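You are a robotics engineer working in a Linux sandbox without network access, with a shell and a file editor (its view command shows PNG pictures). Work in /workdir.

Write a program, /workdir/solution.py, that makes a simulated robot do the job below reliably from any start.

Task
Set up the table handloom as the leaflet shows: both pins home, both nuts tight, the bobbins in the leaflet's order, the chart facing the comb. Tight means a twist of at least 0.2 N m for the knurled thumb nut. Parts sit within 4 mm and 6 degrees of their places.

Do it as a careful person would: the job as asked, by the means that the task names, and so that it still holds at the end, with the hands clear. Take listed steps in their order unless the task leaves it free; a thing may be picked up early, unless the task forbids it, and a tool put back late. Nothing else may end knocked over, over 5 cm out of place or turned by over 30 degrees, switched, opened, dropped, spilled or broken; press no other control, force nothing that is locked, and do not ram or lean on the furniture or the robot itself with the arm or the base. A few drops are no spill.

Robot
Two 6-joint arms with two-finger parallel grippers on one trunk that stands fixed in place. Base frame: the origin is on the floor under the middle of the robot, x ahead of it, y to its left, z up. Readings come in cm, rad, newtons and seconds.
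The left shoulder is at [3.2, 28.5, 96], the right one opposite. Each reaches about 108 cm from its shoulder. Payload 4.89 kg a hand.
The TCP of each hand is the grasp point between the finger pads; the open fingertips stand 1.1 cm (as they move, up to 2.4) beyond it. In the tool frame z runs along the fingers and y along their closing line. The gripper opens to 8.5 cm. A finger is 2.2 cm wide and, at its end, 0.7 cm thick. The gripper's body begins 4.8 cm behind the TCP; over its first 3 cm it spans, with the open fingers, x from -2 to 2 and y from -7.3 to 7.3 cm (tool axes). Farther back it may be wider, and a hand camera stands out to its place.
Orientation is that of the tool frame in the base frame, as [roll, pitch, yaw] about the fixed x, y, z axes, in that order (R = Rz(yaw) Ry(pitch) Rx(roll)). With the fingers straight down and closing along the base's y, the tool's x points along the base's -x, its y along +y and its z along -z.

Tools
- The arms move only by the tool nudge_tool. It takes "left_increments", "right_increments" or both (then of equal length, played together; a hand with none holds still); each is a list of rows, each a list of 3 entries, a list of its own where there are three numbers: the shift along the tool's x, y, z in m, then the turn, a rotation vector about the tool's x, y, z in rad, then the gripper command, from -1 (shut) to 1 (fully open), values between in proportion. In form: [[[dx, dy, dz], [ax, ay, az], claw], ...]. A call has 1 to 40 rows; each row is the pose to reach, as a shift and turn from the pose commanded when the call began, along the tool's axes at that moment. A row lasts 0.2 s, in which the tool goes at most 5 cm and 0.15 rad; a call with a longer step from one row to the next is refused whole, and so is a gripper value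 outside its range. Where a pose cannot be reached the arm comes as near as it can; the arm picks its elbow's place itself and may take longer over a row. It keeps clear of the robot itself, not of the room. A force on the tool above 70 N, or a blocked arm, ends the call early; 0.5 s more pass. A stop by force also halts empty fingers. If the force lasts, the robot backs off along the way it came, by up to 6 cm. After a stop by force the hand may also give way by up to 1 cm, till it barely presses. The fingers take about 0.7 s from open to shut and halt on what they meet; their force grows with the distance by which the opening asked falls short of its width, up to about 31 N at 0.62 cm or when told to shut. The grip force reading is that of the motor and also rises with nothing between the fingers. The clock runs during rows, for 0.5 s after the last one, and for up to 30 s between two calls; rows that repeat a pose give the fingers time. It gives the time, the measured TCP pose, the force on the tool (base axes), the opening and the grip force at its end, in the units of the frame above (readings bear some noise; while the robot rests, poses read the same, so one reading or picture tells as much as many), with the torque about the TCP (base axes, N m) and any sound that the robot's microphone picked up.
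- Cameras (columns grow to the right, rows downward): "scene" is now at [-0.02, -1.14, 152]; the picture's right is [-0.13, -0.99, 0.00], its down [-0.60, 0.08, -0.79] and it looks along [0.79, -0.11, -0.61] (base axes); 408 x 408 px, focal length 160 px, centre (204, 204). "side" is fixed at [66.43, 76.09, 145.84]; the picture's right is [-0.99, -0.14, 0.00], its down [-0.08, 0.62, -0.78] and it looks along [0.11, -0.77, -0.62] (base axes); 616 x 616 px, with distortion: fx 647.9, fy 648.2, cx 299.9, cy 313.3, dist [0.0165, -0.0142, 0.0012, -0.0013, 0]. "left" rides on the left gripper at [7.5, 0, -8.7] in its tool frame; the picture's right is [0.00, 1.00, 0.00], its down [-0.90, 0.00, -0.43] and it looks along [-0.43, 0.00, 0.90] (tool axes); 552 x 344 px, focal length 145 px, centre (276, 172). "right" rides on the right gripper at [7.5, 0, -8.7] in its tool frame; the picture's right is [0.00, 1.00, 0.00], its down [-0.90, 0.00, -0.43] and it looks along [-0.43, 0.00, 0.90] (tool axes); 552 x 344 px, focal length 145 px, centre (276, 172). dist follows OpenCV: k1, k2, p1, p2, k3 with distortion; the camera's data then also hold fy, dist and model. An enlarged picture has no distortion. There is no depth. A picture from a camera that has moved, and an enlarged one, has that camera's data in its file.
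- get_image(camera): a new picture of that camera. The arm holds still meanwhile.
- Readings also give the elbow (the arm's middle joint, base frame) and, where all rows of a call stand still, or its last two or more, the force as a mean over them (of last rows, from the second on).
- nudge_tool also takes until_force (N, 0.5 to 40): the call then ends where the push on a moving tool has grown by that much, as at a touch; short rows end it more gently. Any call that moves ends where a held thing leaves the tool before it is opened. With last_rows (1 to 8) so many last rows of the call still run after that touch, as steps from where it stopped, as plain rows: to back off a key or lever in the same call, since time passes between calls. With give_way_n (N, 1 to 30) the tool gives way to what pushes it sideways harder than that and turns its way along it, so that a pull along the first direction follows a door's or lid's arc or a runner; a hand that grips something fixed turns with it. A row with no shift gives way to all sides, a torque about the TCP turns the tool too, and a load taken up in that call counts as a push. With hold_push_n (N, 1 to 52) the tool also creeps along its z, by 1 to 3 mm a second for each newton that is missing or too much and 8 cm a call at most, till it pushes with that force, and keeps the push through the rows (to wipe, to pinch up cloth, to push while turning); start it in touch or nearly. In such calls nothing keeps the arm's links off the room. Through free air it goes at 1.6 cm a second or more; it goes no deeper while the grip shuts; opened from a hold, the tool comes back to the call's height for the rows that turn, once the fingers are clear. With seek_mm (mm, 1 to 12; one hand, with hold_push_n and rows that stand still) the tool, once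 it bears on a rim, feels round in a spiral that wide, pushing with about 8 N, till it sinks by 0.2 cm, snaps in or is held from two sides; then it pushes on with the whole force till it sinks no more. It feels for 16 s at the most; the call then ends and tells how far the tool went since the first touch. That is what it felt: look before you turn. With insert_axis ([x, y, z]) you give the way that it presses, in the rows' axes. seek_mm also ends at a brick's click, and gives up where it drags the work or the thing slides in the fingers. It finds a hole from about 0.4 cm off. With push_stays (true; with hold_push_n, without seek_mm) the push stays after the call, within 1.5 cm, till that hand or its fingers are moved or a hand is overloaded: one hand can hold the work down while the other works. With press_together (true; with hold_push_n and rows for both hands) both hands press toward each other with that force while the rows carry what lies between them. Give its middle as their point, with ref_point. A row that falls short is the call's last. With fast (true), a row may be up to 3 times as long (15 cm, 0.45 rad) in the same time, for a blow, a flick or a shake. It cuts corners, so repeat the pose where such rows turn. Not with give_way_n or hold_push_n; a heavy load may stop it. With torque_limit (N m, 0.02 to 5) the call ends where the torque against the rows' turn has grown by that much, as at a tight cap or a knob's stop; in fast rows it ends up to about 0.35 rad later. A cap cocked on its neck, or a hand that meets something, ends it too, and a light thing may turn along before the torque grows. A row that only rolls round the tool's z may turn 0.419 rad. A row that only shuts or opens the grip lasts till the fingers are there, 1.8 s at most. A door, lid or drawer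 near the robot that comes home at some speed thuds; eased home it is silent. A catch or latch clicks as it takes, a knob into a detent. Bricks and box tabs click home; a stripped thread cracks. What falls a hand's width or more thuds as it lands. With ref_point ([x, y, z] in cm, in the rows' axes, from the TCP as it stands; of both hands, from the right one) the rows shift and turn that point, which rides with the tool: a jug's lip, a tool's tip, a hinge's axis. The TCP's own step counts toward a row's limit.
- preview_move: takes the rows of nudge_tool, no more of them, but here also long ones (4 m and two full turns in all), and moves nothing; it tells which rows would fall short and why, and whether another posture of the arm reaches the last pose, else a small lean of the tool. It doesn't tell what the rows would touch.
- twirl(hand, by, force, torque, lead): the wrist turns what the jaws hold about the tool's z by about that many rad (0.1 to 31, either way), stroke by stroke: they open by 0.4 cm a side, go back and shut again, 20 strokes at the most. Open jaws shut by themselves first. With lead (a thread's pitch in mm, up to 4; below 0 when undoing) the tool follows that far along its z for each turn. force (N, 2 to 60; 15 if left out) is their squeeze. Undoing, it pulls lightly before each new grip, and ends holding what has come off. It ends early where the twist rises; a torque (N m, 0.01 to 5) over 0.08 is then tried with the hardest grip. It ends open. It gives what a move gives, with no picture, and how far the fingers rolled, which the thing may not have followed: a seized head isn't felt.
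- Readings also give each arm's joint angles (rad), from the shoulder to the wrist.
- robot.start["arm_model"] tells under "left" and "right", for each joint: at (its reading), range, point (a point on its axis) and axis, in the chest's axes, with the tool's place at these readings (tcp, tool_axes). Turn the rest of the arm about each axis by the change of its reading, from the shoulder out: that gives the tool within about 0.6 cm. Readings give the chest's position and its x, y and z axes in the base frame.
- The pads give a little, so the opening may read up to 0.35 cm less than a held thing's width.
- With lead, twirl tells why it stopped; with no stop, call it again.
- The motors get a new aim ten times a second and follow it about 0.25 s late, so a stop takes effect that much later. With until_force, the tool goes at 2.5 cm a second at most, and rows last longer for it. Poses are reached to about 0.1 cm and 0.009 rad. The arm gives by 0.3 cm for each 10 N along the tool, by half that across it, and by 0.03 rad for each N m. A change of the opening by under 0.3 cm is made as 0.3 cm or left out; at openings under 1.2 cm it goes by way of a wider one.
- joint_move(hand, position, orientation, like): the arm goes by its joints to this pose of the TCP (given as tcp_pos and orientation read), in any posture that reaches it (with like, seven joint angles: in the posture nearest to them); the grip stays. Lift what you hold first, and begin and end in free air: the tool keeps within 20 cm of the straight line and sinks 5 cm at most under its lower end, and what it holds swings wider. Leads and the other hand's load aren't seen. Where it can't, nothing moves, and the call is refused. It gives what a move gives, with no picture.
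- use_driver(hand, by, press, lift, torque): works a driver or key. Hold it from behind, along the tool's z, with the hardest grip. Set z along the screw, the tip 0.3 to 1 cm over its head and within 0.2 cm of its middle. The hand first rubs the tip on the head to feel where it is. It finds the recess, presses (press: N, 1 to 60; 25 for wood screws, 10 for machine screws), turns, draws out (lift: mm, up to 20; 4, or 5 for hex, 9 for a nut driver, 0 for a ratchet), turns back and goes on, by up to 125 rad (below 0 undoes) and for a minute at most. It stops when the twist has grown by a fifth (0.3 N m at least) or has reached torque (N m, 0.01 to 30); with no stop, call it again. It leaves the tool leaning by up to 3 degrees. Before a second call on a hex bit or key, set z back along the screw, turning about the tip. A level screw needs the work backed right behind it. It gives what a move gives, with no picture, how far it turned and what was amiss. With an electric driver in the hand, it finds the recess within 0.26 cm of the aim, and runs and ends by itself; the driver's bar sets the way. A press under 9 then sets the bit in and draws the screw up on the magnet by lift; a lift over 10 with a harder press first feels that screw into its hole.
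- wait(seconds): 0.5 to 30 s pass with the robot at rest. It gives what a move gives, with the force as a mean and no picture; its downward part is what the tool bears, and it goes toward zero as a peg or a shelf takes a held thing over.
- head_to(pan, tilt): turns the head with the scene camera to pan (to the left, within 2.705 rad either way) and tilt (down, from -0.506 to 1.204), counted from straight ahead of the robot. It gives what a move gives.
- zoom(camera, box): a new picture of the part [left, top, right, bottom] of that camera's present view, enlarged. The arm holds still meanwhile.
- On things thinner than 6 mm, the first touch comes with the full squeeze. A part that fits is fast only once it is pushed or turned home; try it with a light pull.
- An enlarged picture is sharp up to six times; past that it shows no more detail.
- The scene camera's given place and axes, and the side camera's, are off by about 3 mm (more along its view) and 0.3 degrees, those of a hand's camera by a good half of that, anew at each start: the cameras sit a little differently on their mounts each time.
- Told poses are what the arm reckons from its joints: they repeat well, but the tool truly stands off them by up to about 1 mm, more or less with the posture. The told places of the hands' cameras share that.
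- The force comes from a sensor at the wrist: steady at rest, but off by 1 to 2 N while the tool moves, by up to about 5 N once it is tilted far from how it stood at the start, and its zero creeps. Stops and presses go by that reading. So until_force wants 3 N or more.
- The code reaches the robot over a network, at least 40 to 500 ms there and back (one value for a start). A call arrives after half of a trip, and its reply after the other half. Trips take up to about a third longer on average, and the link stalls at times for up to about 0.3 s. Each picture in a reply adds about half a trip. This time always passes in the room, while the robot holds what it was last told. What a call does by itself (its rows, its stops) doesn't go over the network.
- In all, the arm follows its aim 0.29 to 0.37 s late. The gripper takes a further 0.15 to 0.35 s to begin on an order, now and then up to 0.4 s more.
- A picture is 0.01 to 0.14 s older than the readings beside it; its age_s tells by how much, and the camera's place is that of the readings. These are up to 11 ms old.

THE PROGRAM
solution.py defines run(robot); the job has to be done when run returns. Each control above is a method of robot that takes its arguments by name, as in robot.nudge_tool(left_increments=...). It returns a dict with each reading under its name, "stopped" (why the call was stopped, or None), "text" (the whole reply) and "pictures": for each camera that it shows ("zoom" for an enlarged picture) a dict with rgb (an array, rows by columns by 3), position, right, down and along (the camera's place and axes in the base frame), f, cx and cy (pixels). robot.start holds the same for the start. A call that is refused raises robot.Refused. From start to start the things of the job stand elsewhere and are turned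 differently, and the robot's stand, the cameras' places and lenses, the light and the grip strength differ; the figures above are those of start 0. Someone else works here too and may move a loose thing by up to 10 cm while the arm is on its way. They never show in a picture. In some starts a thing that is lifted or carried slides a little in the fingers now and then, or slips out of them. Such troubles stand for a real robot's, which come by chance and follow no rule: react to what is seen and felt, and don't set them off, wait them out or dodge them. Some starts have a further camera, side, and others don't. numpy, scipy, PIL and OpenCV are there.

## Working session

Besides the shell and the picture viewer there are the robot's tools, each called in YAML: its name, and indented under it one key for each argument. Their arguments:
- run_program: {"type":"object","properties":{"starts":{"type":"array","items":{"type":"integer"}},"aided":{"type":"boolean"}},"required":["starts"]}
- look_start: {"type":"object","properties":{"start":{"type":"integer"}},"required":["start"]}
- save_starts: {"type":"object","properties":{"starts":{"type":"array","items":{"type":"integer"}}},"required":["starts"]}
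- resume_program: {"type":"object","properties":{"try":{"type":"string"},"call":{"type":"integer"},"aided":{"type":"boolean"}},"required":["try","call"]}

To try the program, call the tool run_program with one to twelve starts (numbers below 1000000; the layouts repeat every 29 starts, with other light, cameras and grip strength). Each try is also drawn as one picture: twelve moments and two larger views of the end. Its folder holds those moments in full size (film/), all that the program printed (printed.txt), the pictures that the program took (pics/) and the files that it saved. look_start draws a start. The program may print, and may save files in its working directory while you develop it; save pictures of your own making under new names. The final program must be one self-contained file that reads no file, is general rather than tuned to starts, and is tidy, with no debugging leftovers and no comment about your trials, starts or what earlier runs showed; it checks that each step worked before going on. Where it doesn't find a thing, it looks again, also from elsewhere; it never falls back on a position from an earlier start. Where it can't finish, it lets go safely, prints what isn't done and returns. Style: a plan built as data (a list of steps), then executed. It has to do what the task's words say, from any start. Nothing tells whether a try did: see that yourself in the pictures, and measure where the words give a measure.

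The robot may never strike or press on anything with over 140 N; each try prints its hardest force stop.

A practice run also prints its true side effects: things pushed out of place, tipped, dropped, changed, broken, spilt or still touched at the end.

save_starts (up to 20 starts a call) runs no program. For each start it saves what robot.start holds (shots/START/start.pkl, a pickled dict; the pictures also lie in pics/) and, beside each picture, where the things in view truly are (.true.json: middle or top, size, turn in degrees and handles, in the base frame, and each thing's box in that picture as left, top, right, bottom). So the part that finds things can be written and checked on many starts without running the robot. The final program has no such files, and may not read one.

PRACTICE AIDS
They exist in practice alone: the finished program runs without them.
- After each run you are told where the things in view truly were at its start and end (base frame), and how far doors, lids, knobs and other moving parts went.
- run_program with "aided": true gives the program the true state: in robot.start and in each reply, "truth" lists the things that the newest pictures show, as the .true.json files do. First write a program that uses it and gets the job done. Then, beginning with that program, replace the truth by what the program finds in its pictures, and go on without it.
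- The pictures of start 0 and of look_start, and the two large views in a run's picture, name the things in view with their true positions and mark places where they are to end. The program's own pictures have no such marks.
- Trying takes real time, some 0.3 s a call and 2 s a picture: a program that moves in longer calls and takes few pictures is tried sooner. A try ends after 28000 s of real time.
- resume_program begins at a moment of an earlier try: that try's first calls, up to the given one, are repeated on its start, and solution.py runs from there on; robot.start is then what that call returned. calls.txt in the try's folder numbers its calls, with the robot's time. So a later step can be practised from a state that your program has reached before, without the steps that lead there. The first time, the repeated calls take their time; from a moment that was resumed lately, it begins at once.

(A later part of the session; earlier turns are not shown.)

run_program:
  starts: [317,318,319,320,321,322,323,324,325,326,340,342]

```text
start 317: the program ran to its end; ended at 1504 s after 575 calls; force stops 0; side effects: none; picture: runs/028_start317/film.png
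truly, at the start (base frame, cm): loom base middle [79.6, 3.9, 76.6], turned -93.0 degrees; locking pin middle [69.3, 40.0, 75.4], turned -1.0 degrees; loom upright middle [91.6, 28.4, 85.7], turned -91.0 degrees; locking pin middle [69.0, 26.5, 75.4], turned -1.0 degrees; loom upright middle [91.9, 41.4, 85.7], turned -91.0 degrees; warp beam middle [79.5, -23.2, 76.7], turned -4.0 degrees; warp beam middle [79.2, -28.2, 76.7], turned -4.0 degrees; head rail middle [79.9, -17.2, 77.4], turned -4.0 degrees; heddle rod middle [78.6, -36.7, 76.1], turned -4.0 degrees; red wool bobbin middle [75.4, 31.1, 76.4], turned -91.0 degrees; blue wool bobbin middle [75.3, 26.7, 76.4], turned -91.0 degrees; yellow wool bobbin middle [75.6, 39.9, 76.4], turned -91.0 degrees; cream wool bobbin middle [75.8, 44.3, 76.4], turned -91.0 degrees; green wool bobbin middle [75.2, 22.3, 76.4], turned -91.0 degrees; black wool bobbin middle [75.5, 35.5, 76.4], turned -91.0 degrees; carpet chart middle [83.3, 39.1, 79.6], turned -91.0 degrees
truly, at the end (base frame, cm): loom base middle [79.8, 3.9, 76.6], turned -93.0 degrees; locking pin middle [79.5, 14.5, 77.3], turned -93.0 degrees; loom upright middle [80.4, 14.3, 86.9], turned -94.0 degrees; locking pin middle [78.3, -6.5, 77.3], turned -93.0 degrees; loom upright middle [79.3, -6.5, 86.9], turned -94.0 degrees; warp beam middle [77.7, 4.0, 82.5], turned 87.0 degrees; warp beam middle [77.7, 4.1, 92.9], turned 87.0 degrees; head rail middle [79.8, 3.9, 97.6], turned 87.0 degrees; heddle rod middle [77.8, 4.0, 87.9], turned 87.0 degrees; red wool bobbin middle [80.2, 11.4, 98.8], turned -5.0 degrees; blue wool bobbin middle [79.8, 5.4, 98.8], turned 39.0 degrees; yellow wool bobbin middle [79.8, 2.5, 98.8], turned 145.0 degrees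; cream wool bobbin middle [80.1, 8.4, 98.8], turned -170.0 degrees; green wool bobbin middle [79.7, -0.6, 98.8], turned -95.0 degrees; black wool bobbin middle [79.4, -3.5, 98.8], turned 175.0 degrees; carpet chart middle [85.5, 3.6, 80.8], turned -93.0 degrees
[call 64-70 t121] put the left pin in place: the fingers met something on the way to the pin
! lost pin 0.17/5.7 at [69.03 26.   75.36]
the loom is set up
end call 575 t1503.4 cpu124

start 318: the program ran to its end; ended at 1625 s after 548 calls; force stops 0; side effects: none; picture: runs/028_start318/film.png
truly, at the start (base frame, cm): loom base middle [73.7, -2.1, 76.6], turned -92.0 degrees; locking pin middle [63.9, 35.3, 75.4], turned -4.0 degrees; loom upright middle [85.6, 22.8, 85.7], turned -94.0 degrees; locking pin middle [62.9, 21.9, 75.4], turned -4.0 degrees; loom upright middle [86.5, 35.8, 85.7], turned -94.0 degrees; warp beam middle [74.5, -29.0, 76.7], turned 0.0 degrees; warp beam middle [73.3, -51.7, 75.1], turned -19.0 degrees; head rail middle [80.8, -20.7, 77.4], turned -178.0 degrees; heddle rod middle [74.5, -42.5, 76.1], turned 0.0 degrees; red wool bobbin middle [69.6, 26.2, 76.4], turned -94.0 degrees; blue wool bobbin middle [69.3, 21.8, 76.4], turned -94.0 degrees; yellow wool bobbin middle [70.2, 35.0, 76.4], turned -94.0 degrees; cream wool bobbin middle [70.5, 39.4, 76.4], turned -94.0 degrees; green wool bobbin middle [69.0, 17.4, 76.4], turned -94.0 degrees; black wool bobbin middle [69.9, 30.6, 76.4], turned -94.0 degrees; carpet chart middle [77.8, 33.9, 79.6], turned -94.0 degrees
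truly, at the end (base frame, cm): loom base middle [73.9, -2.1, 76.6], turned -93.0 degrees; locking pin middle [72.4, -12.5, 77.3], turned -94.0 degrees; loom upright middle [74.4, 8.4, 86.9], turned -94.0 degrees; locking pin middle [73.5, 8.5, 77.3], turned -92.0 degrees; loom upright middle [73.5, -12.5, 86.9], turned -93.0 degrees; warp beam middle [71.8, -2.0, 82.5], turned 87.0 degrees; warp beam middle [71.8, -2.0, 92.9], turned 87.0 degrees; head rail middle [74.0, -2.1, 97.6], turned -93.0 degrees; heddle rod middle [76.0, -2.2, 87.9], turned 87.0 degrees; red wool bobbin middle [74.3, 5.3, 98.8], turned -22.0 degrees; blue wool bobbin middle [74.1, -0.6, 98.8], turned -67.0 degrees; yellow wool bobbin middle [74.0, -3.6, 98.8], turned 23.0 degrees; cream wool bobbin middle [74.2, 2.4, 98.8], turned 68.0 degrees; green wool bobbin middle [73.8, -6.6, 98.8], turned -109.0 degrees; black wool bobbin middle [73.6, -9.6, 98.8], turned 127.0 degrees; carpet chart middle [79.6, -2.4, 80.8], turned -93.0 degrees
the loom is set up
end call 548 t1622.6 cpu117

start 319: the program ran to its end; ended at 1465 s after 548 calls; force stops 0; side effects: none; picture: runs/028_start319/film.png
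truly, at the start (base frame, cm): loom base middle [80.5, -7.0, 76.6], turned -90.0 degrees; locking pin middle [68.1, 30.1, 75.4], turned -5.0 degrees; loom upright middle [89.7, 17.3, 85.7], turned -95.0 degrees; locking pin middle [67.0, 16.7, 75.4], turned -5.0 degrees; loom upright middle [90.7, 30.3, 85.7], turned -95.0 degrees; warp beam middle [80.1, -33.9, 76.7], turned 5.0 degrees; warp beam middle [80.5, -38.9, 76.7], turned 5.0 degrees; head rail middle [85.1, -28.7, 77.4], turned 1.0 degrees; heddle rod middle [88.6, -49.2, 75.9], turned -159.0 degrees; red wool bobbin middle [73.7, 20.9, 76.4], turned -95.0 degrees; blue wool bobbin middle [73.3, 16.6, 76.4], turned -95.0 degrees; yellow wool bobbin middle [74.4, 29.7, 76.4], turned -95.0 degrees; cream wool bobbin middle [74.8, 34.1, 76.4], turned -95.0 degrees; green wool bobbin middle [73.0, 12.2, 76.4], turned -95.0 degrees; black wool bobbin middle [74.1, 25.3, 76.4], turned -95.0 degrees; carpet chart middle [82.0, 28.5, 79.6], turned -95.0 degrees
truly, at the end (base frame, cm): loom base middle [80.7, -7.1, 76.6], turned -91.0 degrees; locking pin middle [79.5, -17.5, 77.3], turned -91.0 degrees; loom upright middle [80.8, 3.5, 86.9], turned -91.0 degrees; locking pin middle [79.9, 3.5, 77.3], turned -91.0 degrees; loom upright middle [80.5, -17.6, 86.9], turned -91.0 degrees; warp beam middle [78.6, -6.9, 82.5], turned 90.0 degrees; warp beam middle [78.6, -6.9, 92.9], turned 89.0 degrees; head rail middle [80.6, -7.1, 97.6], turned -90.0 degrees; heddle rod middle [82.7, -6.9, 87.9], turned -90.0 degrees; red wool bobbin middle [80.6, 0.5, 98.8], turned -170.0 degrees; blue wool bobbin middle [80.5, -5.6, 98.8], turned 130.0 degrees; yellow wool bobbin middle [80.6, -8.5, 98.8], turned 144.0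 degrees; cream wool bobbin middle [80.6, -2.6, 98.8], turned -172.0 degrees; green wool bobbin middle [80.5, -11.6, 98.8], turned 144.0 degrees; black wool bobbin middle [80.5, -14.5, 98.8], turned 157.0 degrees; carpet chart middle [86.4, -7.2, 80.8], turned -90.0 degrees
the loom is set up
end call 548 t1463.8 cpu111

start 320: the program ran to its end; ended at 1433 s after 564 calls; force stops 0; side effects: none; picture: runs/028_start320/film.png
truly, at the start (base frame, cm): loom base middle [86.2, -2.0, 76.6], turned -86.0 degrees; locking pin middle [74.1, 34.0, 75.4], turned 2.0 degrees; loom upright middle [96.9, 23.6, 85.7], turned -88.0 degrees; locking pin middle [74.4, 20.5, 75.4], turned 2.0 degrees; loom upright middle [96.5, 36.6, 85.7], turned -88.0 degrees; warp beam middle [81.7, -50.4, 75.1], turned -179.0 degrees; warp beam middle [82.9, -33.7, 76.7], turned -3.0 degrees; head rail middle [87.1, -22.7, 77.4], turned -169.0 degrees; heddle rod middle [82.5, -42.2, 76.1], turned -3.0 degrees; red wool bobbin middle [80.6, 25.5, 76.4], turned -88.0 degrees; blue wool bobbin middle [80.7, 21.1, 76.4], turned -88.0 degrees; yellow wool bobbin middle [80.4, 34.3, 76.4], turned -88.0 degrees; cream wool bobbin middle [80.3, 38.7, 76.4], turned -88.0 degrees; green wool bobbin middle [80.8, 16.7, 76.4], turned -88.0 degrees; black wool bobbin middle [80.5, 29.9, 76.4], turned -88.0 degrees; carpet chart middle [88.1, 33.9, 79.6], turned -88.0 degrees
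truly, at the end (base frame, cm): loom base middle [83.6, -1.9, 76.6], turned -87.0 degrees; locking pin middle [83.2, -12.4, 77.3], turned -87.0 degrees; loom upright middle [83.0, 8.6, 86.9], turned -88.0 degrees; locking pin middle [82.1, 8.5, 77.3], turned -86.0 degrees; loom upright middle [84.2, -12.3, 86.9], turned -87.0 degrees; warp beam middle [81.5, -2.0, 92.9], turned 93.0 degrees; warp beam middle [81.5, -2.0, 82.5], turned -87.0 degrees; head rail middle [83.6, -1.9, 97.6], turned -87.0 degrees; heddle rod middle [85.7, -1.8, 87.9], turned -87.0 degrees; red wool bobbin middle [83.2, 5.5, 98.8], turned -164.0 degrees; blue wool bobbin middle [83.5, -0.4, 98.8], turned 154.0 degrees; yellow wool bobbin middle [83.8, -3.3, 98.8], turned 154.0 degrees; cream wool bobbin middle [83.4, 2.6, 98.8], turned -161.0 degrees; green wool bobbin middle [84.0, -6.3, 98.8], turned -93.0 degrees; black wool bobbin middle [84.1, -9.3, 98.8], turned -63.0 degrees; carpet chart middle [89.3, -1.5, 80.8], turned -87.0 degrees
the loom is set up
end call 564 t1431.8 cpu106

start 321: the program ran to its end; ended at 1386 s after 561 calls; force stops 0; side effects: none; picture: runs/028_start321/film.png
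truly, at the start (base frame, cm): loom base middle [85.3, -2.0, 76.6], turned -91.0 degrees; locking pin middle [68.7, 35.6, 75.4], turned -3.0 degrees; loom upright middle [90.6, 23.3, 85.7], turned -93.0 degrees; locking pin middle [68.0, 22.1, 75.4], turned -3.0 degrees; loom upright middle [91.3, 36.3, 85.7], turned -93.0 degrees; warp beam middle [80.6, -28.1, 76.7], turned 1.0 degrees; warp beam middle [80.7, -33.1, 76.7], turned 1.0 degrees; head rail middle [80.6, -22.1, 77.4], turned 1.0 degrees; heddle rod middle [85.0, -46.0, 75.6], turned 170.0 degrees; red wool bobbin middle [74.5, 26.6, 76.4], turned -93.0 degrees; blue wool bobbin middle [74.3, 22.2, 76.4], turned -93.0 degrees; yellow wool bobbin middle [75.0, 35.4, 76.4], turned -93.0 degrees; cream wool bobbin middle [75.3, 39.7, 76.4], turned -93.0 degrees; green wool bobbin middle [74.0, 17.8, 76.4], turned -93.0 degrees; black wool bobbin middle [74.8, 31.0, 76.4], turned -93.0 degrees; carpet chart middle [82.7, 34.3, 79.6], turned -93.0 degrees
truly, at the end (base frame, cm): loom base middle [83.7, -2.1, 76.6], turned -89.0 degrees; locking pin middle [82.9, -12.6, 77.3], turned -89.0 degrees; loom upright middle [83.5, 8.4, 86.9], turned -90.0 degrees; locking pin middle [82.6, 8.3, 77.3], turned -89.0 degrees; loom upright middle [83.8, -12.6, 86.9], turned -90.0 degrees; warp beam middle [81.5, -2.1, 82.5], turned -89.0 degrees; warp beam middle [81.6, -2.0, 92.9], turned -89.0 degrees; head rail middle [83.7, -2.1, 97.6], turned 91.0 degrees; heddle rod middle [85.7, -2.0, 87.9], turned 91.0 degrees; red wool bobbin middle [83.7, 5.4, 98.8], turned -168.0 degrees; blue wool bobbin middle [83.8, -0.6, 98.8], turned 173.0 degrees; yellow wool bobbin middle [83.8, -3.6, 98.8], turned 164.0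 degrees; cream wool bobbin middle [83.7, 2.4, 98.8], turned -168.0 degrees; green wool bobbin middle [83.9, -6.6, 98.8], turned -170.0 degrees; black wool bobbin middle [83.9, -9.6, 98.8], turned 159.0 degrees; carpet chart middle [89.4, -1.9, 80.8], turned -89.0 degrees
the loom is set up
end call 561 t1385.9 cpu113

start 322: the program ran to its end; ended at 1377 s after 568 calls; force stops 0; side effects: none; picture: runs/028_start322/film.png
truly, at the start (base frame, cm): loom base middle [75.0, -3.5, 76.6], turned -102.0 degrees; locking pin middle [62.1, 34.5, 75.4], turned -3.0 degrees; loom upright middle [84.0, 22.4, 85.7], turned -93.0 degrees; locking pin middle [61.4, 21.0, 75.4], turned -3.0 degrees; loom upright middle [84.6, 35.4, 85.7], turned -93.0 degrees; warp beam middle [75.4, -33.0, 76.7], turned 3.0 degrees; warp beam middle [75.7, -38.0, 76.7], turned 3.0 degrees; head rail middle [76.5, -24.2, 77.4], turned -166.0 degrees; heddle rod middle [76.2, -46.5, 76.1], turned 3.0 degrees; red wool bobbin middle [67.9, 25.5, 76.4], turned -93.0 degrees; blue wool bobbin middle [67.7, 21.1, 76.4], turned -93.0 degrees; yellow wool bobbin middle [68.4, 34.3, 76.4], turned -93.0 degrees; cream wool bobbin middle [68.6, 38.7, 76.4], turned -93.0 degrees; green wool bobbin middle [67.5, 16.7, 76.4], turned -93.0 degrees; black wool bobbin middle [68.1, 29.9, 76.4], turned -93.0 degrees; carpet chart middle [76.0, 33.3, 79.6], turned -93.0 degrees
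truly, at the end (base frame, cm): loom base middle [75.2, -3.6, 76.6], turned -102.0 degrees; locking pin middle [72.0, -13.6, 77.3], turned -103.0 degrees; loom upright middle [77.4, 6.7, 86.9], turned -103.0 degrees; locking pin middle [76.5, 6.9, 77.3], turned -102.0 degrees; loom upright middle [73.0, -13.9, 86.9], turned -103.0 degrees; warp beam middle [73.2, -3.0, 82.5], turned 78.0 degrees; warp beam middle [73.2, -3.0, 92.9], turned 78.0 degrees; head rail middle [75.2, -3.6, 97.6], turned -102.0 degrees; heddle rod middle [73.2, -3.0, 87.9], turned 78.0 degrees; red wool bobbin middle [76.8, 3.7, 98.8], turned -30.0 degrees; blue wool bobbin middle [75.6, -2.1, 98.8], turned 30.0 degrees; yellow wool bobbin middle [74.9, -5.0, 98.8], turned 119.0 degrees; cream wool bobbin middle [76.1, 0.8, 98.8], turned -121.0 degrees; green wool bobbin middle [74.3, -7.9, 98.8], turned -111.0 degrees; black wool bobbin middle [73.7, -10.9, 98.8], turned -90.0 degrees; carpet chart middle [80.8, -4.8, 80.8], turned -103.0 degrees
[call 97-103 t149] put the right pin in place: the fingers met something on the way to the pin
! lost pin 0.12/4.9 at [61.95 33.93 75.31]
the loom is set up
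end call 568 t1376.1 cpu115

start 323: the program ran to its end; ended at 914 s after 468 calls; force stops 0; side effects: none; picture: runs/028_start323/film.png
truly, at the start (base frame, cm): loom base middle [85.8, 2.8, 76.6], turned -90.0 degrees; locking pin middle [67.8, 40.4, 75.4], turned -5.0 degrees; loom upright middle [89.3, 27.6, 85.7], turned -95.0 degrees; locking pin middle [66.7, 27.0, 75.4], turned -5.0 degrees; loom upright middle [90.4, 40.6, 85.7], turned -95.0 degrees; warp beam middle [83.1, -24.8, 76.7], turned -1.0 degrees; warp beam middle [77.7, -29.8, 76.7], turned -1.0 degrees; head rail middle [77.9, -18.8, 77.4], turned -1.0 degrees; heddle rod middle [78.4, -47.8, 75.4], turned -147.0 degrees; red wool bobbin middle [73.3, 31.3, 76.4], turned -95.0 degrees; blue wool bobbin middle [73.0, 26.9, 76.4], turned -95.0 degrees; yellow wool bobbin middle [74.1, 40.0, 76.4], turned -95.0 degrees; cream wool bobbin middle [74.4, 44.4, 76.4], turned -95.0 degrees; green wool bobbin middle [72.6, 22.5, 76.4], turned -95.0 degrees; black wool bobbin middle [73.7, 35.6, 76.4], turned -95.0 degrees; carpet chart middle [81.7, 38.8, 79.6], turned -95.0 degrees
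truly, at the end (base frame, cm): loom base middle [83.6, 2.5, 76.6], turned -92.0 degrees; locking pin middle [82.3, -7.9, 77.3], turned -92.0 degrees; loom upright middle [84.1, 13.0, 86.9], turned -93.0 degrees; locking pin middle [83.1, 13.0, 77.3], turned -92.0 degrees; loom upright middle [83.2, -8.0, 86.9], turned -92.0 degrees; warp beam middle [81.5, 2.7, 82.5], turned 88.0 degrees; warp beam middle [81.6, 2.7, 92.9], turned 88.0 degrees; head rail middle [83.7, 2.6, 97.6], turned 88.0 degrees; heddle rod middle [85.7, 2.5, 87.9], turned -92.0 degrees; red wool bobbin middle [73.3, 31.3, 76.4], turned -95.0 degrees; blue wool bobbin middle [73.0, 26.9, 76.4], turned -95.0 degrees; yellow wool bobbin middle [74.1, 40.0, 76.4], turned -95.0 degrees; cream wool bobbin middle [74.4, 44.4, 76.4], turned -95.0 degrees; green wool bobbin middle [72.6, 22.5, 76.4], turned -95.0 degrees; black wool bobbin middle [73.7, 35.6, 76.4], turned -95.0 degrees; carpet chart middle [89.4, 2.3, 80.8], turned -92.0 degrees
[call 358-380 t859] put the right nut in place: the nut slipped out of the fingers
! lost nut 0.70/2.8 at [70.58  0.43 87.25]
[call 396-396 t865] put the right nut in place: no grip gets at the nut
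[call 410-410 t865] put the right nut in place: no grip gets at the nut
[call 424-424 t865] put the right nut in place: no grip gets at the nut
[call 438-438 t865] put the right nut in place: no grip gets at the nut
[call 452-452 t865] put the right nut in place: no grip gets at the nut
not done: put the right nut in place; tighten the 
end call 468 t914.3 cpu122

start 324: the program ran to its end; ended at 1230 s after 659 calls; force stops 0; side effects: none; picture: runs/028_start324/film.png
truly, at the start (base frame, cm): loom base middle [79.9, -8.4, 76.6], turned -94.0 degrees; locking pin middle [66.8, 29.5, 75.4], turned -2.0 degrees; loom upright middle [88.9, 17.8, 85.7], turned -92.0 degrees; locking pin middle [66.3, 16.0, 75.4], turned -2.0 degrees; loom upright middle [89.3, 30.8, 85.7], turned -92.0 degrees; warp beam middle [78.8, -36.1, 76.7], turned -4.0 degrees; warp beam middle [78.5, -41.1, 76.7], turned -4.0 degrees; head rail middle [71.8, -30.0, 77.4], turned -8.0 degrees; heddle rod middle [75.8, -53.9, 75.6], turned -177.0 degrees; red wool bobbin middle [72.8, 20.6, 76.4], turned -92.0 degrees; blue wool bobbin middle [72.7, 16.2, 76.4], turned -92.0 degrees; yellow wool bobbin middle [73.1, 29.4, 76.4], turned -92.0 degrees; cream wool bobbin middle [73.2, 33.8, 76.4], turned -92.0 degrees; green wool bobbin middle [72.5, 11.8, 76.4], turned -92.0 degrees; black wool bobbin middle [72.9, 25.0, 76.4], turned -92.0 degrees; carpet chart middle [80.7, 28.5, 79.6], turned -92.0 degrees
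truly, at the end (base frame, cm): loom base middle [80.2, -8.4, 76.6], turned -93.0 degrees; locking pin middle [78.6, -18.8, 77.3], turned -94.0 degrees; loom upright middle [80.8, 2.1, 86.9], turned -94.0 degrees; locking pin middle [79.9, 2.2, 77.3], turned -93.0 degrees; loom upright middle [79.6, -18.8, 86.9], turned -93.0 degrees; warp beam middle [78.2, -8.3, 82.5], turned 87.0 degrees; warp beam middle [78.1, -8.3, 92.9], turned 87.0 degrees; head rail middle [80.2, -8.4, 97.6], turned 87.0 degrees; heddle rod middle [82.3, -8.5, 87.9], turned -93.0 degrees; red wool bobbin middle [70.1, 0.1, 75.8], turned -159.0 degrees; blue wool bobbin middle [64.1, 0.0, 75.8], turned -136.0 degrees; yellow wool bobbin middle [73.1, 29.4, 76.4], turned -92.0 degrees; cream wool bobbin middle [73.2, 33.8, 76.4], turned -92.0 degrees; green wool bobbin middle [72.5, 11.8, 76.4], turned -92.0 degrees; black wool bobbin middle [70.1, -6.0, 75.8], turned -137.0 degrees; carpet chart middle [85.9, -8.7, 80.8], turned -93.0 degrees
[call 97-132 t192] put the right pin in place: the right pin is not in its seat
[call 302-311 t500] put the left nut in place: the nut slipped out of the fingers
! lost nut 0.66/2.8 at [86.19 11.85 90.49]
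[call 398-440 t966] put the right nut in place: no grip gets at the nut
! lost nut 0.04/7.4 at [72.62 20.42 74.65]
[call 459-493 t1059] put the right nut in place: the right nut does not go in
[call 511-528 t1094] put the right nut in place: the right nut does not go in
[call 546-563 t1128] put the right nut in place: the right nut does not go in
[call 581-598 t1162] put the right nut in place: the right nut does not go in
[call 616-633 t1196] put the right nut in place: the right nut does not go in
not done: put the right nut in place; tighten the 
end call 659 t1229.9 cpu150

start 325: the program ran to its end; ended at 1542 s after 641 calls; force stops 0; side effects: none; picture: runs/028_start325/film.png
truly, at the start (base frame, cm): loom base middle [72.0, -6.4, 76.6], turned -95.0 degrees; locking pin middle [62.5, 29.9, 75.4], turned 0.0 degrees; loom upright middle [85.1, 19.0, 85.7], turned -90.0 degrees; locking pin middle [62.6, 16.4, 75.4], turned 0.0 degrees; loom upright middle [85.0, 32.0, 85.7], turned -90.0 degrees; warp beam middle [73.2, -52.7, 75.1], turned 169.0 degrees; warp beam middle [75.8, -37.5, 76.7], turned 0.0 degrees; head rail middle [75.8, -26.5, 77.4], turned 0.0 degrees; heddle rod middle [75.7, -46.0, 76.1], turned 0.0 degrees; red wool bobbin middle [68.9, 21.2, 76.4], turned -90.0 degrees; blue wool bobbin middle [68.9, 16.8, 76.4], turned -90.0 degrees; yellow wool bobbin middle [68.8, 30.0, 76.4], turned -90.0 degrees; cream wool bobbin middle [68.8, 34.4, 76.4], turned -90.0 degrees; green wool bobbin middle [69.0, 12.4, 76.4], turned -90.0 degrees; black wool bobbin middle [68.9, 25.6, 76.4], turned -90.0 degrees; carpet chart middle [76.6, 29.4, 79.6], turned -90.0 degrees
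truly, at the end (base frame, cm): loom base middle [72.1, -6.5, 76.6], turned -95.0 degrees; locking pin middle [70.3, -16.9, 77.3], turned -95.0 degrees; loom upright middle [73.0, 4.0, 86.9], turned -95.0 degrees; locking pin middle [72.1, 4.0, 77.3], turned -95.0 degrees; loom upright middle [71.3, -16.9, 86.9], turned -95.0 degrees; warp beam middle [70.1, -6.2, 92.9], turned -95.0 degrees; warp beam middle [70.0, -6.2, 82.5], turned 85.0 degrees; head rail middle [72.2, -6.4, 95.2], turned 86.0 degrees; heddle rod middle [74.2, -6.6, 87.9], turned 86.0 degrees; red wool bobbin middle [72.7, 1.0, 98.8], turned -20.0 degrees; blue wool bobbin middle [72.3, -4.9, 98.8], turned -64.0 degrees; yellow wool bobbin middle [72.0, -7.9, 98.8], turned 131.0 degrees; cream wool bobbin middle [72.5, -2.0, 98.8], turned -109.0 degrees; green wool bobbin middle [71.8, -10.9, 98.8], turned -116.0 degrees; black wool bobbin middle [71.6, -13.9, 98.8], turned -71.0 degrees; carpet chart middle [77.8, -6.9, 80.8], turned -95.0 degrees
[call 242-256 t438] put the head rail in place: the head rail is not where it was
[call 272-276 t468] put the head rail in place: the head rail is not where it was
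[call 292-328 t555] put the head rail in place: the head rail does not go in
the loom is set up
end call 641 t1541.3 cpu159

start 326: the program ran to its end; ended at 1433 s after 587 calls; force stops 0; side effects: none; picture: runs/028_start326/film.png
truly, at the start (base frame, cm): loom base middle [73.3, 3.6, 76.6], turned -88.0 degrees; locking pin middle [63.0, 40.0, 75.4], turned 0.0 degrees; loom upright middle [85.5, 29.0, 85.7], turned -90.0 degrees; locking pin middle [63.0, 26.5, 75.4], turned 0.0 degrees; loom upright middle [85.5, 42.0, 85.7], turned -90.0 degrees; warp beam middle [74.6, -23.1, 76.7], turned 4.0 degrees; warp beam middle [74.8, -28.1, 76.7], turned 3.0 degrees; head rail middle [77.6, -15.0, 76.3], turned 33.0 degrees; heddle rod middle [73.4, -46.1, 75.4], turned -126.0 degrees; red wool bobbin middle [69.3, 31.3, 76.4], turned -90.0 degrees; blue wool bobbin middle [69.3, 26.9, 76.4], turned -90.0 degrees; yellow wool bobbin middle [69.3, 40.1, 76.4], turned -90.0 degrees; cream wool bobbin middle [69.3, 44.5, 76.4], turned -90.0 degrees; green wool bobbin middle [69.3, 22.5, 76.4], turned -90.0 degrees; black wool bobbin middle [69.3, 35.7, 76.4], turned -90.0 degrees; carpet chart middle [77.0, 39.5, 79.6], turned -90.0 degrees
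truly, at the end (base frame, cm): loom base middle [73.4, 3.6, 76.6], turned -89.0 degrees; locking pin middle [72.7, -6.9, 77.3], turned -89.0 degrees; loom upright middle [73.2, 14.0, 86.9], turned -90.0 degrees; locking pin middle [72.3, 14.0, 77.3], turned -88.0 degrees; loom upright middle [73.7, -6.9, 86.9], turned -89.0 degrees; warp beam middle [71.4, 3.4, 82.5], turned -89.0 degrees; warp beam middle [71.4, 3.6, 92.9], turned -88.0 degrees; head rail middle [73.4, 3.6, 97.6], turned 91.0 degrees; heddle rod middle [75.5, 3.7, 87.9], turned 91.0 degrees; red wool bobbin middle [73.2, 11.1, 98.8], turned -164.0 degrees; blue wool bobbin middle [73.4, 5.1, 98.8], turned -118.0 degrees; yellow wool bobbin middle [73.4, 2.0, 98.8], turned -59.0 degrees; cream wool bobbin middle [73.4, 8.1, 98.8], turned 106.0 degrees; green wool bobbin middle [73.6, -0.9, 98.8], turned -119.0 degrees; black wool bobbin middle [73.7, -3.9, 98.8], turned 31.0 degrees; carpet chart middle [79.1, 3.7, 80.8], turned -89.0 degrees
[call 250-253 t410] put the head rail in place: the head rail is not where it was
! lost head rail 0.31/7.0 at [ 77.39 -14.52  75.79]
[call 500-503 t1310] put the bobbin 3 in place: the bobbin is not where it was
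! lost bobbin 0.13/7.0 at [69.46 27.32 76.38]
the loom is set up
end call 587 t1432.3 cpu124

start 340: the program ran to its end; ended at 1063 s after 563 calls; force stops 0; side effects: none; picture: runs/028_start340/film.png
truly, at the start (base frame, cm): loom base middle [88.7, -12.4, 76.6], turned -92.0 degrees; locking pin middle [68.7, 25.1, 75.4], turned -2.0 degrees; loom upright middle [90.9, 13.4, 85.7], turned -92.0 degrees; locking pin middle [68.3, 11.6, 75.4], turned -2.0 degrees; loom upright middle [91.3, 26.4, 85.7], turned -92.0 degrees; warp beam middle [80.6, -39.4, 76.7], turned -1.0 degrees; warp beam middle [80.5, -44.4, 76.7], turned -1.0 degrees; head rail middle [80.7, -33.4, 77.4], turned -1.0 degrees; heddle rod middle [78.7, -54.6, 76.1], turned -4.0 degrees; red wool bobbin middle [74.8, 16.2, 76.4], turned -92.0 degrees; blue wool bobbin middle [74.6, 11.8, 76.4], turned -92.0 degrees; yellow wool bobbin middle [75.0, 25.0, 76.4], turned -92.0 degrees; cream wool bobbin middle [75.2, 29.4, 76.4], turned -92.0 degrees; green wool bobbin middle [74.5, 7.4, 76.4], turned -92.0 degrees; black wool bobbin middle [74.9, 20.6, 76.4], turned -92.0 degrees; carpet chart middle [82.7, 24.2, 79.6], turned -92.0 degrees
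truly, at the end (base frame, cm): loom base middle [78.8, -11.8, 76.6], turned -94.0 degrees; locking pin middle [77.2, -22.2, 77.3], turned -94.0 degrees; loom upright middle [79.5, -1.3, 86.9], turned -94.0 degrees; locking pin middle [78.6, -1.3, 77.3], turned -94.0 degrees; loom upright middle [78.2, -22.3, 86.9], turned -94.0 degrees; warp beam middle [76.7, -11.7, 82.5], turned 86.0 degrees; warp beam middle [80.6, -44.2, 76.7], turned -1.0 degrees; head rail middle [67.0, -9.1, 75.8], turned 90.0 degrees; heddle rod middle [76.7, -11.7, 87.9], turned 86.0 degrees; red wool bobbin middle [74.8, 16.2, 76.4], turned -92.0 degrees; blue wool bobbin middle [74.6, 11.8, 76.4], turned -92.0 degrees; yellow wool bobbin middle [75.0, 25.0, 76.4], turned -92.0 degrees; cream wool bobbin middle [75.2, 29.4, 76.4], turned -92.0 degrees; green wool bobbin middle [74.5, 7.4, 76.4], turned -92.0 degrees; black wool bobbin middle [74.9, 20.6, 76.4], turned -92.0 degrees; carpet chart middle [84.5, -12.2, 80.8], turned -93.0 degrees
[call 35-39 t60] stand the base within reach: the base is not where it was
! lost base 0.15/7.2 at [ 88.63 -12.26  76.59]
[call 189-219 t310] put the chart in place: the chart does not go in
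[call 236-253 t356] put the chart in place: the chart does not go in
[call 269-291 t404] put the chart in place: the chart does not go in
[call 307-340 t489] put the chart in place: the chart does not go in
[call 415-429 t695] put the back rod in place: no grip gets at the rod
! lost rod 0.47/6.3 at [ 95.   -39.6   74.44]
[call 445-464 t833] put the back rod in place: the nut slipped out of the fingers
! lost nut 0.73/2.8 at [88.2   7.5  78.57]
! lost rod 0.45/0.4 at [95.01 18.03 74.67]
[call 480-489 t884] put the back rod in place: the fingers missed the rod
! lost rod 0.33/3.7 at [ 83.28 -55.45  74.89]
[call 505-517 t948] put the back rod in place: no grip gets at the rod
! lost rod 0.55/0.6 at [94.68 18.23 74.74]
[call 533-533 t985] put the back rod in place: no grip gets at the rod
! lost rod 0.47/1.6 at [ 86.84 -41.12  74.71]
[call 547-547 t985] put the back rod in place: no grip gets at the rod
! lost rod 0.13/0.4 at [95.17 18.26 74.9 ]
not done: put the back rod in place; put the upper
end call 563 t1062.6 cpu1098

start 342: the program ran to its end; ended at 627 s after 313 calls; force stops 0; side effects: table loom comb on the floor; picture: runs/028_start342/film.png
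truly, at the start (base frame, cm): loom base middle [88.9, -12.5, 76.6], turned -87.0 degrees; locking pin middle [69.3, 24.8, 75.4], turned 0.0 degrees; loom upright middle [91.8, 13.8, 85.7], turned -90.0 degrees; locking pin middle [69.3, 11.3, 75.4], turned 0.0 degrees; loom upright middle [91.8, 26.8, 85.7], turned -90.0 degrees; warp beam middle [79.8, -40.0, 76.7], turned -4.0 degrees; warp beam middle [79.4, -45.0, 76.7], turned -4.0 degrees; head rail middle [79.8, -32.0, 77.4], turned -9.0 degrees; heddle rod middle [78.7, -53.4, 76.1], turned -4.0 degrees; red wool bobbin middle [75.6, 16.1, 76.4], turned -90.0 degrees; blue wool bobbin middle [75.6, 11.7, 76.4], turned -90.0 degrees; yellow wool bobbin middle [75.6, 24.9, 76.4], turned -90.0 degrees; cream wool bobbin middle [75.6, 29.3, 76.4], turned -90.0 degrees; green wool bobbin middle [75.6, 7.3, 76.4], turned -90.0 degrees; black wool bobbin middle [75.6, 20.5, 76.4], turned -90.0 degrees; carpet chart middle [83.3, 24.3, 79.6], turned -90.0 degrees
truly, at the end (base frame, cm): loom base middle [83.9, -14.0, 76.6], turned -76.0 degrees; locking pin middle [85.5, -24.5, 77.3], turned -76.0 degrees; loom upright middle [81.4, -3.8, 86.9], turned -76.0 degrees; locking pin middle [80.5, -4.0, 77.3], turned -76.0 degrees; loom upright middle [86.4, -24.2, 86.9], turned -76.0 degrees; warp beam middle [79.8, -40.0, 76.7], turned -4.0 degrees; warp beam middle [79.4, -45.0, 76.7], turned -4.0 degrees; head rail middle [79.8, -32.0, 77.4], turned -9.0 degrees; heddle rod middle [78.7, -53.4, 76.1], turned -4.0 degrees; red wool bobbin middle [75.6, 16.1, 76.4], turned -90.0 degrees; blue wool bobbin middle [75.6, 11.7, 76.4], turned -90.0 degrees; yellow wool bobbin middle [75.6, 24.9, 76.4], turned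 -90.0 degrees; cream wool bobbin middle [75.6, 29.3, 76.4], turned -90.0 degrees; green wool bobbin middle [70.0, 9.0, 76.4], turned -178.0 degrees; black wool bobbin middle [75.6, 20.5, 76.4], turned -90.0 degrees; carpet chart middle [83.3, 24.3, 79.6], turned -90.0 degrees
[call 159-171 t335] put the comb in place: the comb slipped out of the fingers
! lost comb 0.64/5.9 at [ 74.47 -12.3   86.8 ]
[call 187-199 t405] put the comb in place: no grip gets at the comb
! lost comb 0.48/5.9 at [94.17 26.81 75.43]
[call 215-224 t462] put the comb in place: the fingers missed the comb
! lost comb 0.40/5.7 at [90.15 13.63 77.77]
[call 240-266 t564] put the comb in place: no grip gets at the comb
[call 282-282 t573] put the comb in place: no grip gets at the comb
! lost comb 0.49/4.2 at [83.51  8.91 74.28]
[call 297-297 t585] put the comb in place: no grip gets at the comb
! lost comb 0.53/5.8 at [94.27 27.2  75.22]
not done: put the comb in place; put the chart in 
end call 313 t627.0 cpu141
```

```bash
cd /workdir; dev/L 028_start325 "== put the head rail" 75 200
```

```text
== put the head rail in place call 242 t394.1 cpu62
 > close_in t394.1 right
  fit43 head rail 0.68/1.9 d[ 0.06 -0.22  0.13][-8.5  0.8  0. ]
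  t411.1 right -> [ 75.96 -26.24  77.83][-170.    -0.8  179.7] err[ 0.02  0.02 -0.04] F[-0.5, 0.4, 1.0] gap3.92 
 > find_in_hand t415.2 right
  find_in_hand head rail None support 0.50 moved [0.08 0.24 0.88] 6.5deg [0.45 0.5 ]
  pic44
  weight head rail 1.0
 > lay_down t415.2 right
 > hand_over t415.2 right
 > close_in t431.0 left
  fit45 head rail 0.24/2.8 d[-0.01  0.16  0.14][ 0.3 -1.   0.2]
put the head rail in place: the head rail is not where it was
== find the parts and read the leaflet call 256 t437.5 cpu76
== put the head rail in place call 272 t446.5 cpu77
 > lay_down t446.5 right
 > hand_over t446.5 right
 > close_in t461.8 left
  fit46 head rail 0.22/2.8 d[ 0.03 -0.05 -0.05][-0.8  0.8  0. ]
put the head rail in place: the head rail is not where it was
== find the parts and read the leaflet call 276 t468.1 cpu86
== put the head rail in place call 292 t477.1 cpu87
 > lay_down t477.1 right
 > hand_over t477.1 right
 > close_in t491.3 left
  fit47 head rail 0.31/2.8 d[-0.01 -0.02 -0.36][-0.5  1.2 -0.4]
  t502.8 left -> [ 66.08   3.76 105.13][-179.9   74.8   60.2] err[-0.07  0.04  0.02] F[-0.6, 1.4, 0.0] gap4.0 
 > line_up t513.5 left head rail
  fit48 base 0.62/4.7 d[ 0.01  0.1  -0.07][ 0.  0. -0.]; head rail 0.26/9.5 d[-0.07  0.12 -0.16][-0.9  0.3  0.2]; upright 0.68/5.2 d[ 0.03  0.08 -0.04][-0.  -0.1  0. ]; upright 0.75/5.9 d[ 0.01  0.08 
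 > find_in_hand t524.3 left
  find_in_hand head rail None support 0.41 moved [ 0.04 -0.08  0.88] 4.6deg [0.26 0.41]
  fit49 base 0.63/4.6 d[0.04 0.02 0.01][-0. -0. -0.]; head rail 0.47/8.7 d[0.04 0.02 0.01][0.1 0.3 0. ]; upright 0.76/4.3 d[ 0.04  0.03 -0.01][-0.  0. -0.]; upright 0.75/5.9 d[0.04 0.03 0.01][-0. -0. 
 > find_in_hand t528.8 left
  find_in_hand head rail None support 0.47 moved [ 0. -0.  0.] 0.0deg [0.47 0.47]
  t535.3 left -> [72.69  0.25 95.89][-178.6  -43.7  -95.8] err[ 0.07 -0.03  0.49] F[0.1, 1.6, 1.5] gap2.6 stopped in row 12 (left hand): the force on the tool changed by as much as was asked; the comm
 > line_up t537.2 left head rail
  fit50 base 0.63/4.6 d[0.03 0.01 0.  ][-0.  0.  0.]; head rail 0.47/8.7 d[0.01 0.02 0.  ][-0.   0.1 -0.1]; upright 0.75/4.3 d[0.03 0.01 0.  ][ 0. -0. -0.]; upright 0.76/5.9 d[0.03 0.01 0.  ][ 0. -0. 
 > find_in_hand t537.2 left
  find_in_hand head rail None support 0.47 moved [ 0. -0. -0.] 0.0deg [0.47 0.47]
  t543.6 left -> [72.7   0.23 95.89][-178.5  -43.7  -95.7] err[0.04 0.06 0.5 ] F[-0.2, 1.7, 10.0] gap2.6 
 > line_up t545.5 left head rail
  fit51 base 0.62/4.6 d[ 0.03  0.01 -0.  ][-0.  0. -0.]; head rail 0.47/8.7 d[ 0.02 -0.02  0.03][0.  0.  0.1]; upright 0.76/4.3 d[ 0.03  0.01 -0.01][0. 0. 0.]; upright 0.75/5.9 d[0.03 0.02 0.  ][-0.  
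 > find_in_hand t546.5 left
  find_in_hand head rail None support 0.46 moved [ 0. -0. -0.] 0.0deg [0.46 0.46]
  t552.8 left -> [72.73  0.27 95.86][-178.5  -43.7  -95.8] err[ 0.07 -0.    0.49] F[-0.6, 1.1, 10.2] gap2.6 
put the head rail in place: the head rail does not go in
== find the parts and read the leaflet call 328 t554.7 cpu105
== put the head rail in place call 344 t563.4 cpu107
 > lay_down t563.4 left
 > hand_over t563.4 left
 > close_in t578.5 right
  fit52 head rail 0.39/2.7 d[ 0.01 -0.16 -0.11][ 0.  -0.1 -0.1]
  t589.3 right -> [60.59 -5.78 98.41][-113.3   19.9 -110. ] err[-0.05  0.06  0.02] F[-2.4, 2.3, -1.1] gap3.92 
 > line_up t598.6 right head rail
  fit53 base 0.66/6.0 d[ 0.01 -0.11 -0.08][-0.   0.  -0.1]; head rail 0.50/8.6 d[ 0.07 -0.02  0.09][ 0.1 -0.3 -0.1]; upright 0.74/5.0 d[ 0.02 -0.11 -0.1 ][-0.1  0.1 -0.1]; upright 0.74/6.1 d[ 0.   -0.
 > find_in_hand t602.4 right
  find_in_hand head rail None support 0.50 moved [-0. -0.  0.] 0.0deg [0.5  0.51]
  t608.9 right -> [72.13 -6.49 97.35][179.6  -0.2 -94.7] err[0.03 0.03 0.21] F[-0.3, 1.1, 1.9] gap2.6 
  fit54 base 0.65/6.7 d[-0.05 -0.   -0.  ][-0.  0.  0.]; head rail 0.50/8.1 d[-0.01 -0.02 -0.07][-0.  -0.3  0.1]; upright 0.73/6.8 d[-0.06 -0.   -0.01][ 0.   0.1 -0. ]; upright 0.77/6.6 d[-0.05 -0.02 
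  is_seated head rail True support 0.50 moved [ 0.   -0.01 -0.  ] 180.0deg [0.5  0.5  0.29 0.35 0.26]
== put the left nut in place call 365 t612.8 cpu119
 > close_in t619.9 left
  fit55 nut 0.65/2.8 d[-0.12 -0.03  0.02][-0.   0.1 -0. ]
  t629.6 left -> [82.59 13.11 77.72][180.   0. 105.] err[0.02 0.03 0.  ] F[0.3, -0.1, 0.1] gap4.04 
  weight nut 2.0
 > line_up t633.8 left left nut
  fit56 base 0.60/6.2 d[-0.1   0.08  0.06][-0.  -0.2  0. ]; nut 0.66/7.2 d[-0.08 -0.05 -0.03][-0.4  0.1 -0. ]; upright 0.78/6.3 d[-0.1   0.06  0.07][-0.1 -0.2  0.1]
 > find_in_hand t637.4 left
  find_in_hand nut None support 0.65 moved [-0.  0. -0.] 0.0deg [0.65 0.67 0.54]
  t640.8 left -> [ 72.98   4.08 100.1 ][180.   -0.8  85.2] err[ 0.02 -0.02  0.63] F[0.0, 0.2, 0.8] gap2.64 stopped in row 9 (left hand): the force on the tool changed by as much as was asked; the comm
  t647.5 twirl 0.99 [ 73.03   4.02 100.71][-179.5   -0.5   28.1] gap4.04 
  fit57 base 0.63/6.6 d[0.   0.13 0.07][ 0.  0. -0.]; nut 0.64/7.9 d[0.01 0.14 0.08][ 0. -0.  0.]; upright 0.79/6.3 d[-0.    0.15  0.07][ 0.1  0.  -0.9]
  is_seated nut True support 0.64 moved [-0. -0. -0.] 0.3deg [0.64 0.64 0.32 0.31 0.4 ]
== tighten the left nut call 383 t648.8 cpu122
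  fit58 base 0.60/6.4 d[ 0.   -0.1  -0.09][ 0.  -0.   0.1]; nut 0.64/7.8 d[-0.03 -0.1  -0.08][ 0.1 -0.2  0.1]; upright 0.80/6.3 d[-0.   -0.11 -0.09][-0.1 -0.   0.1]
```

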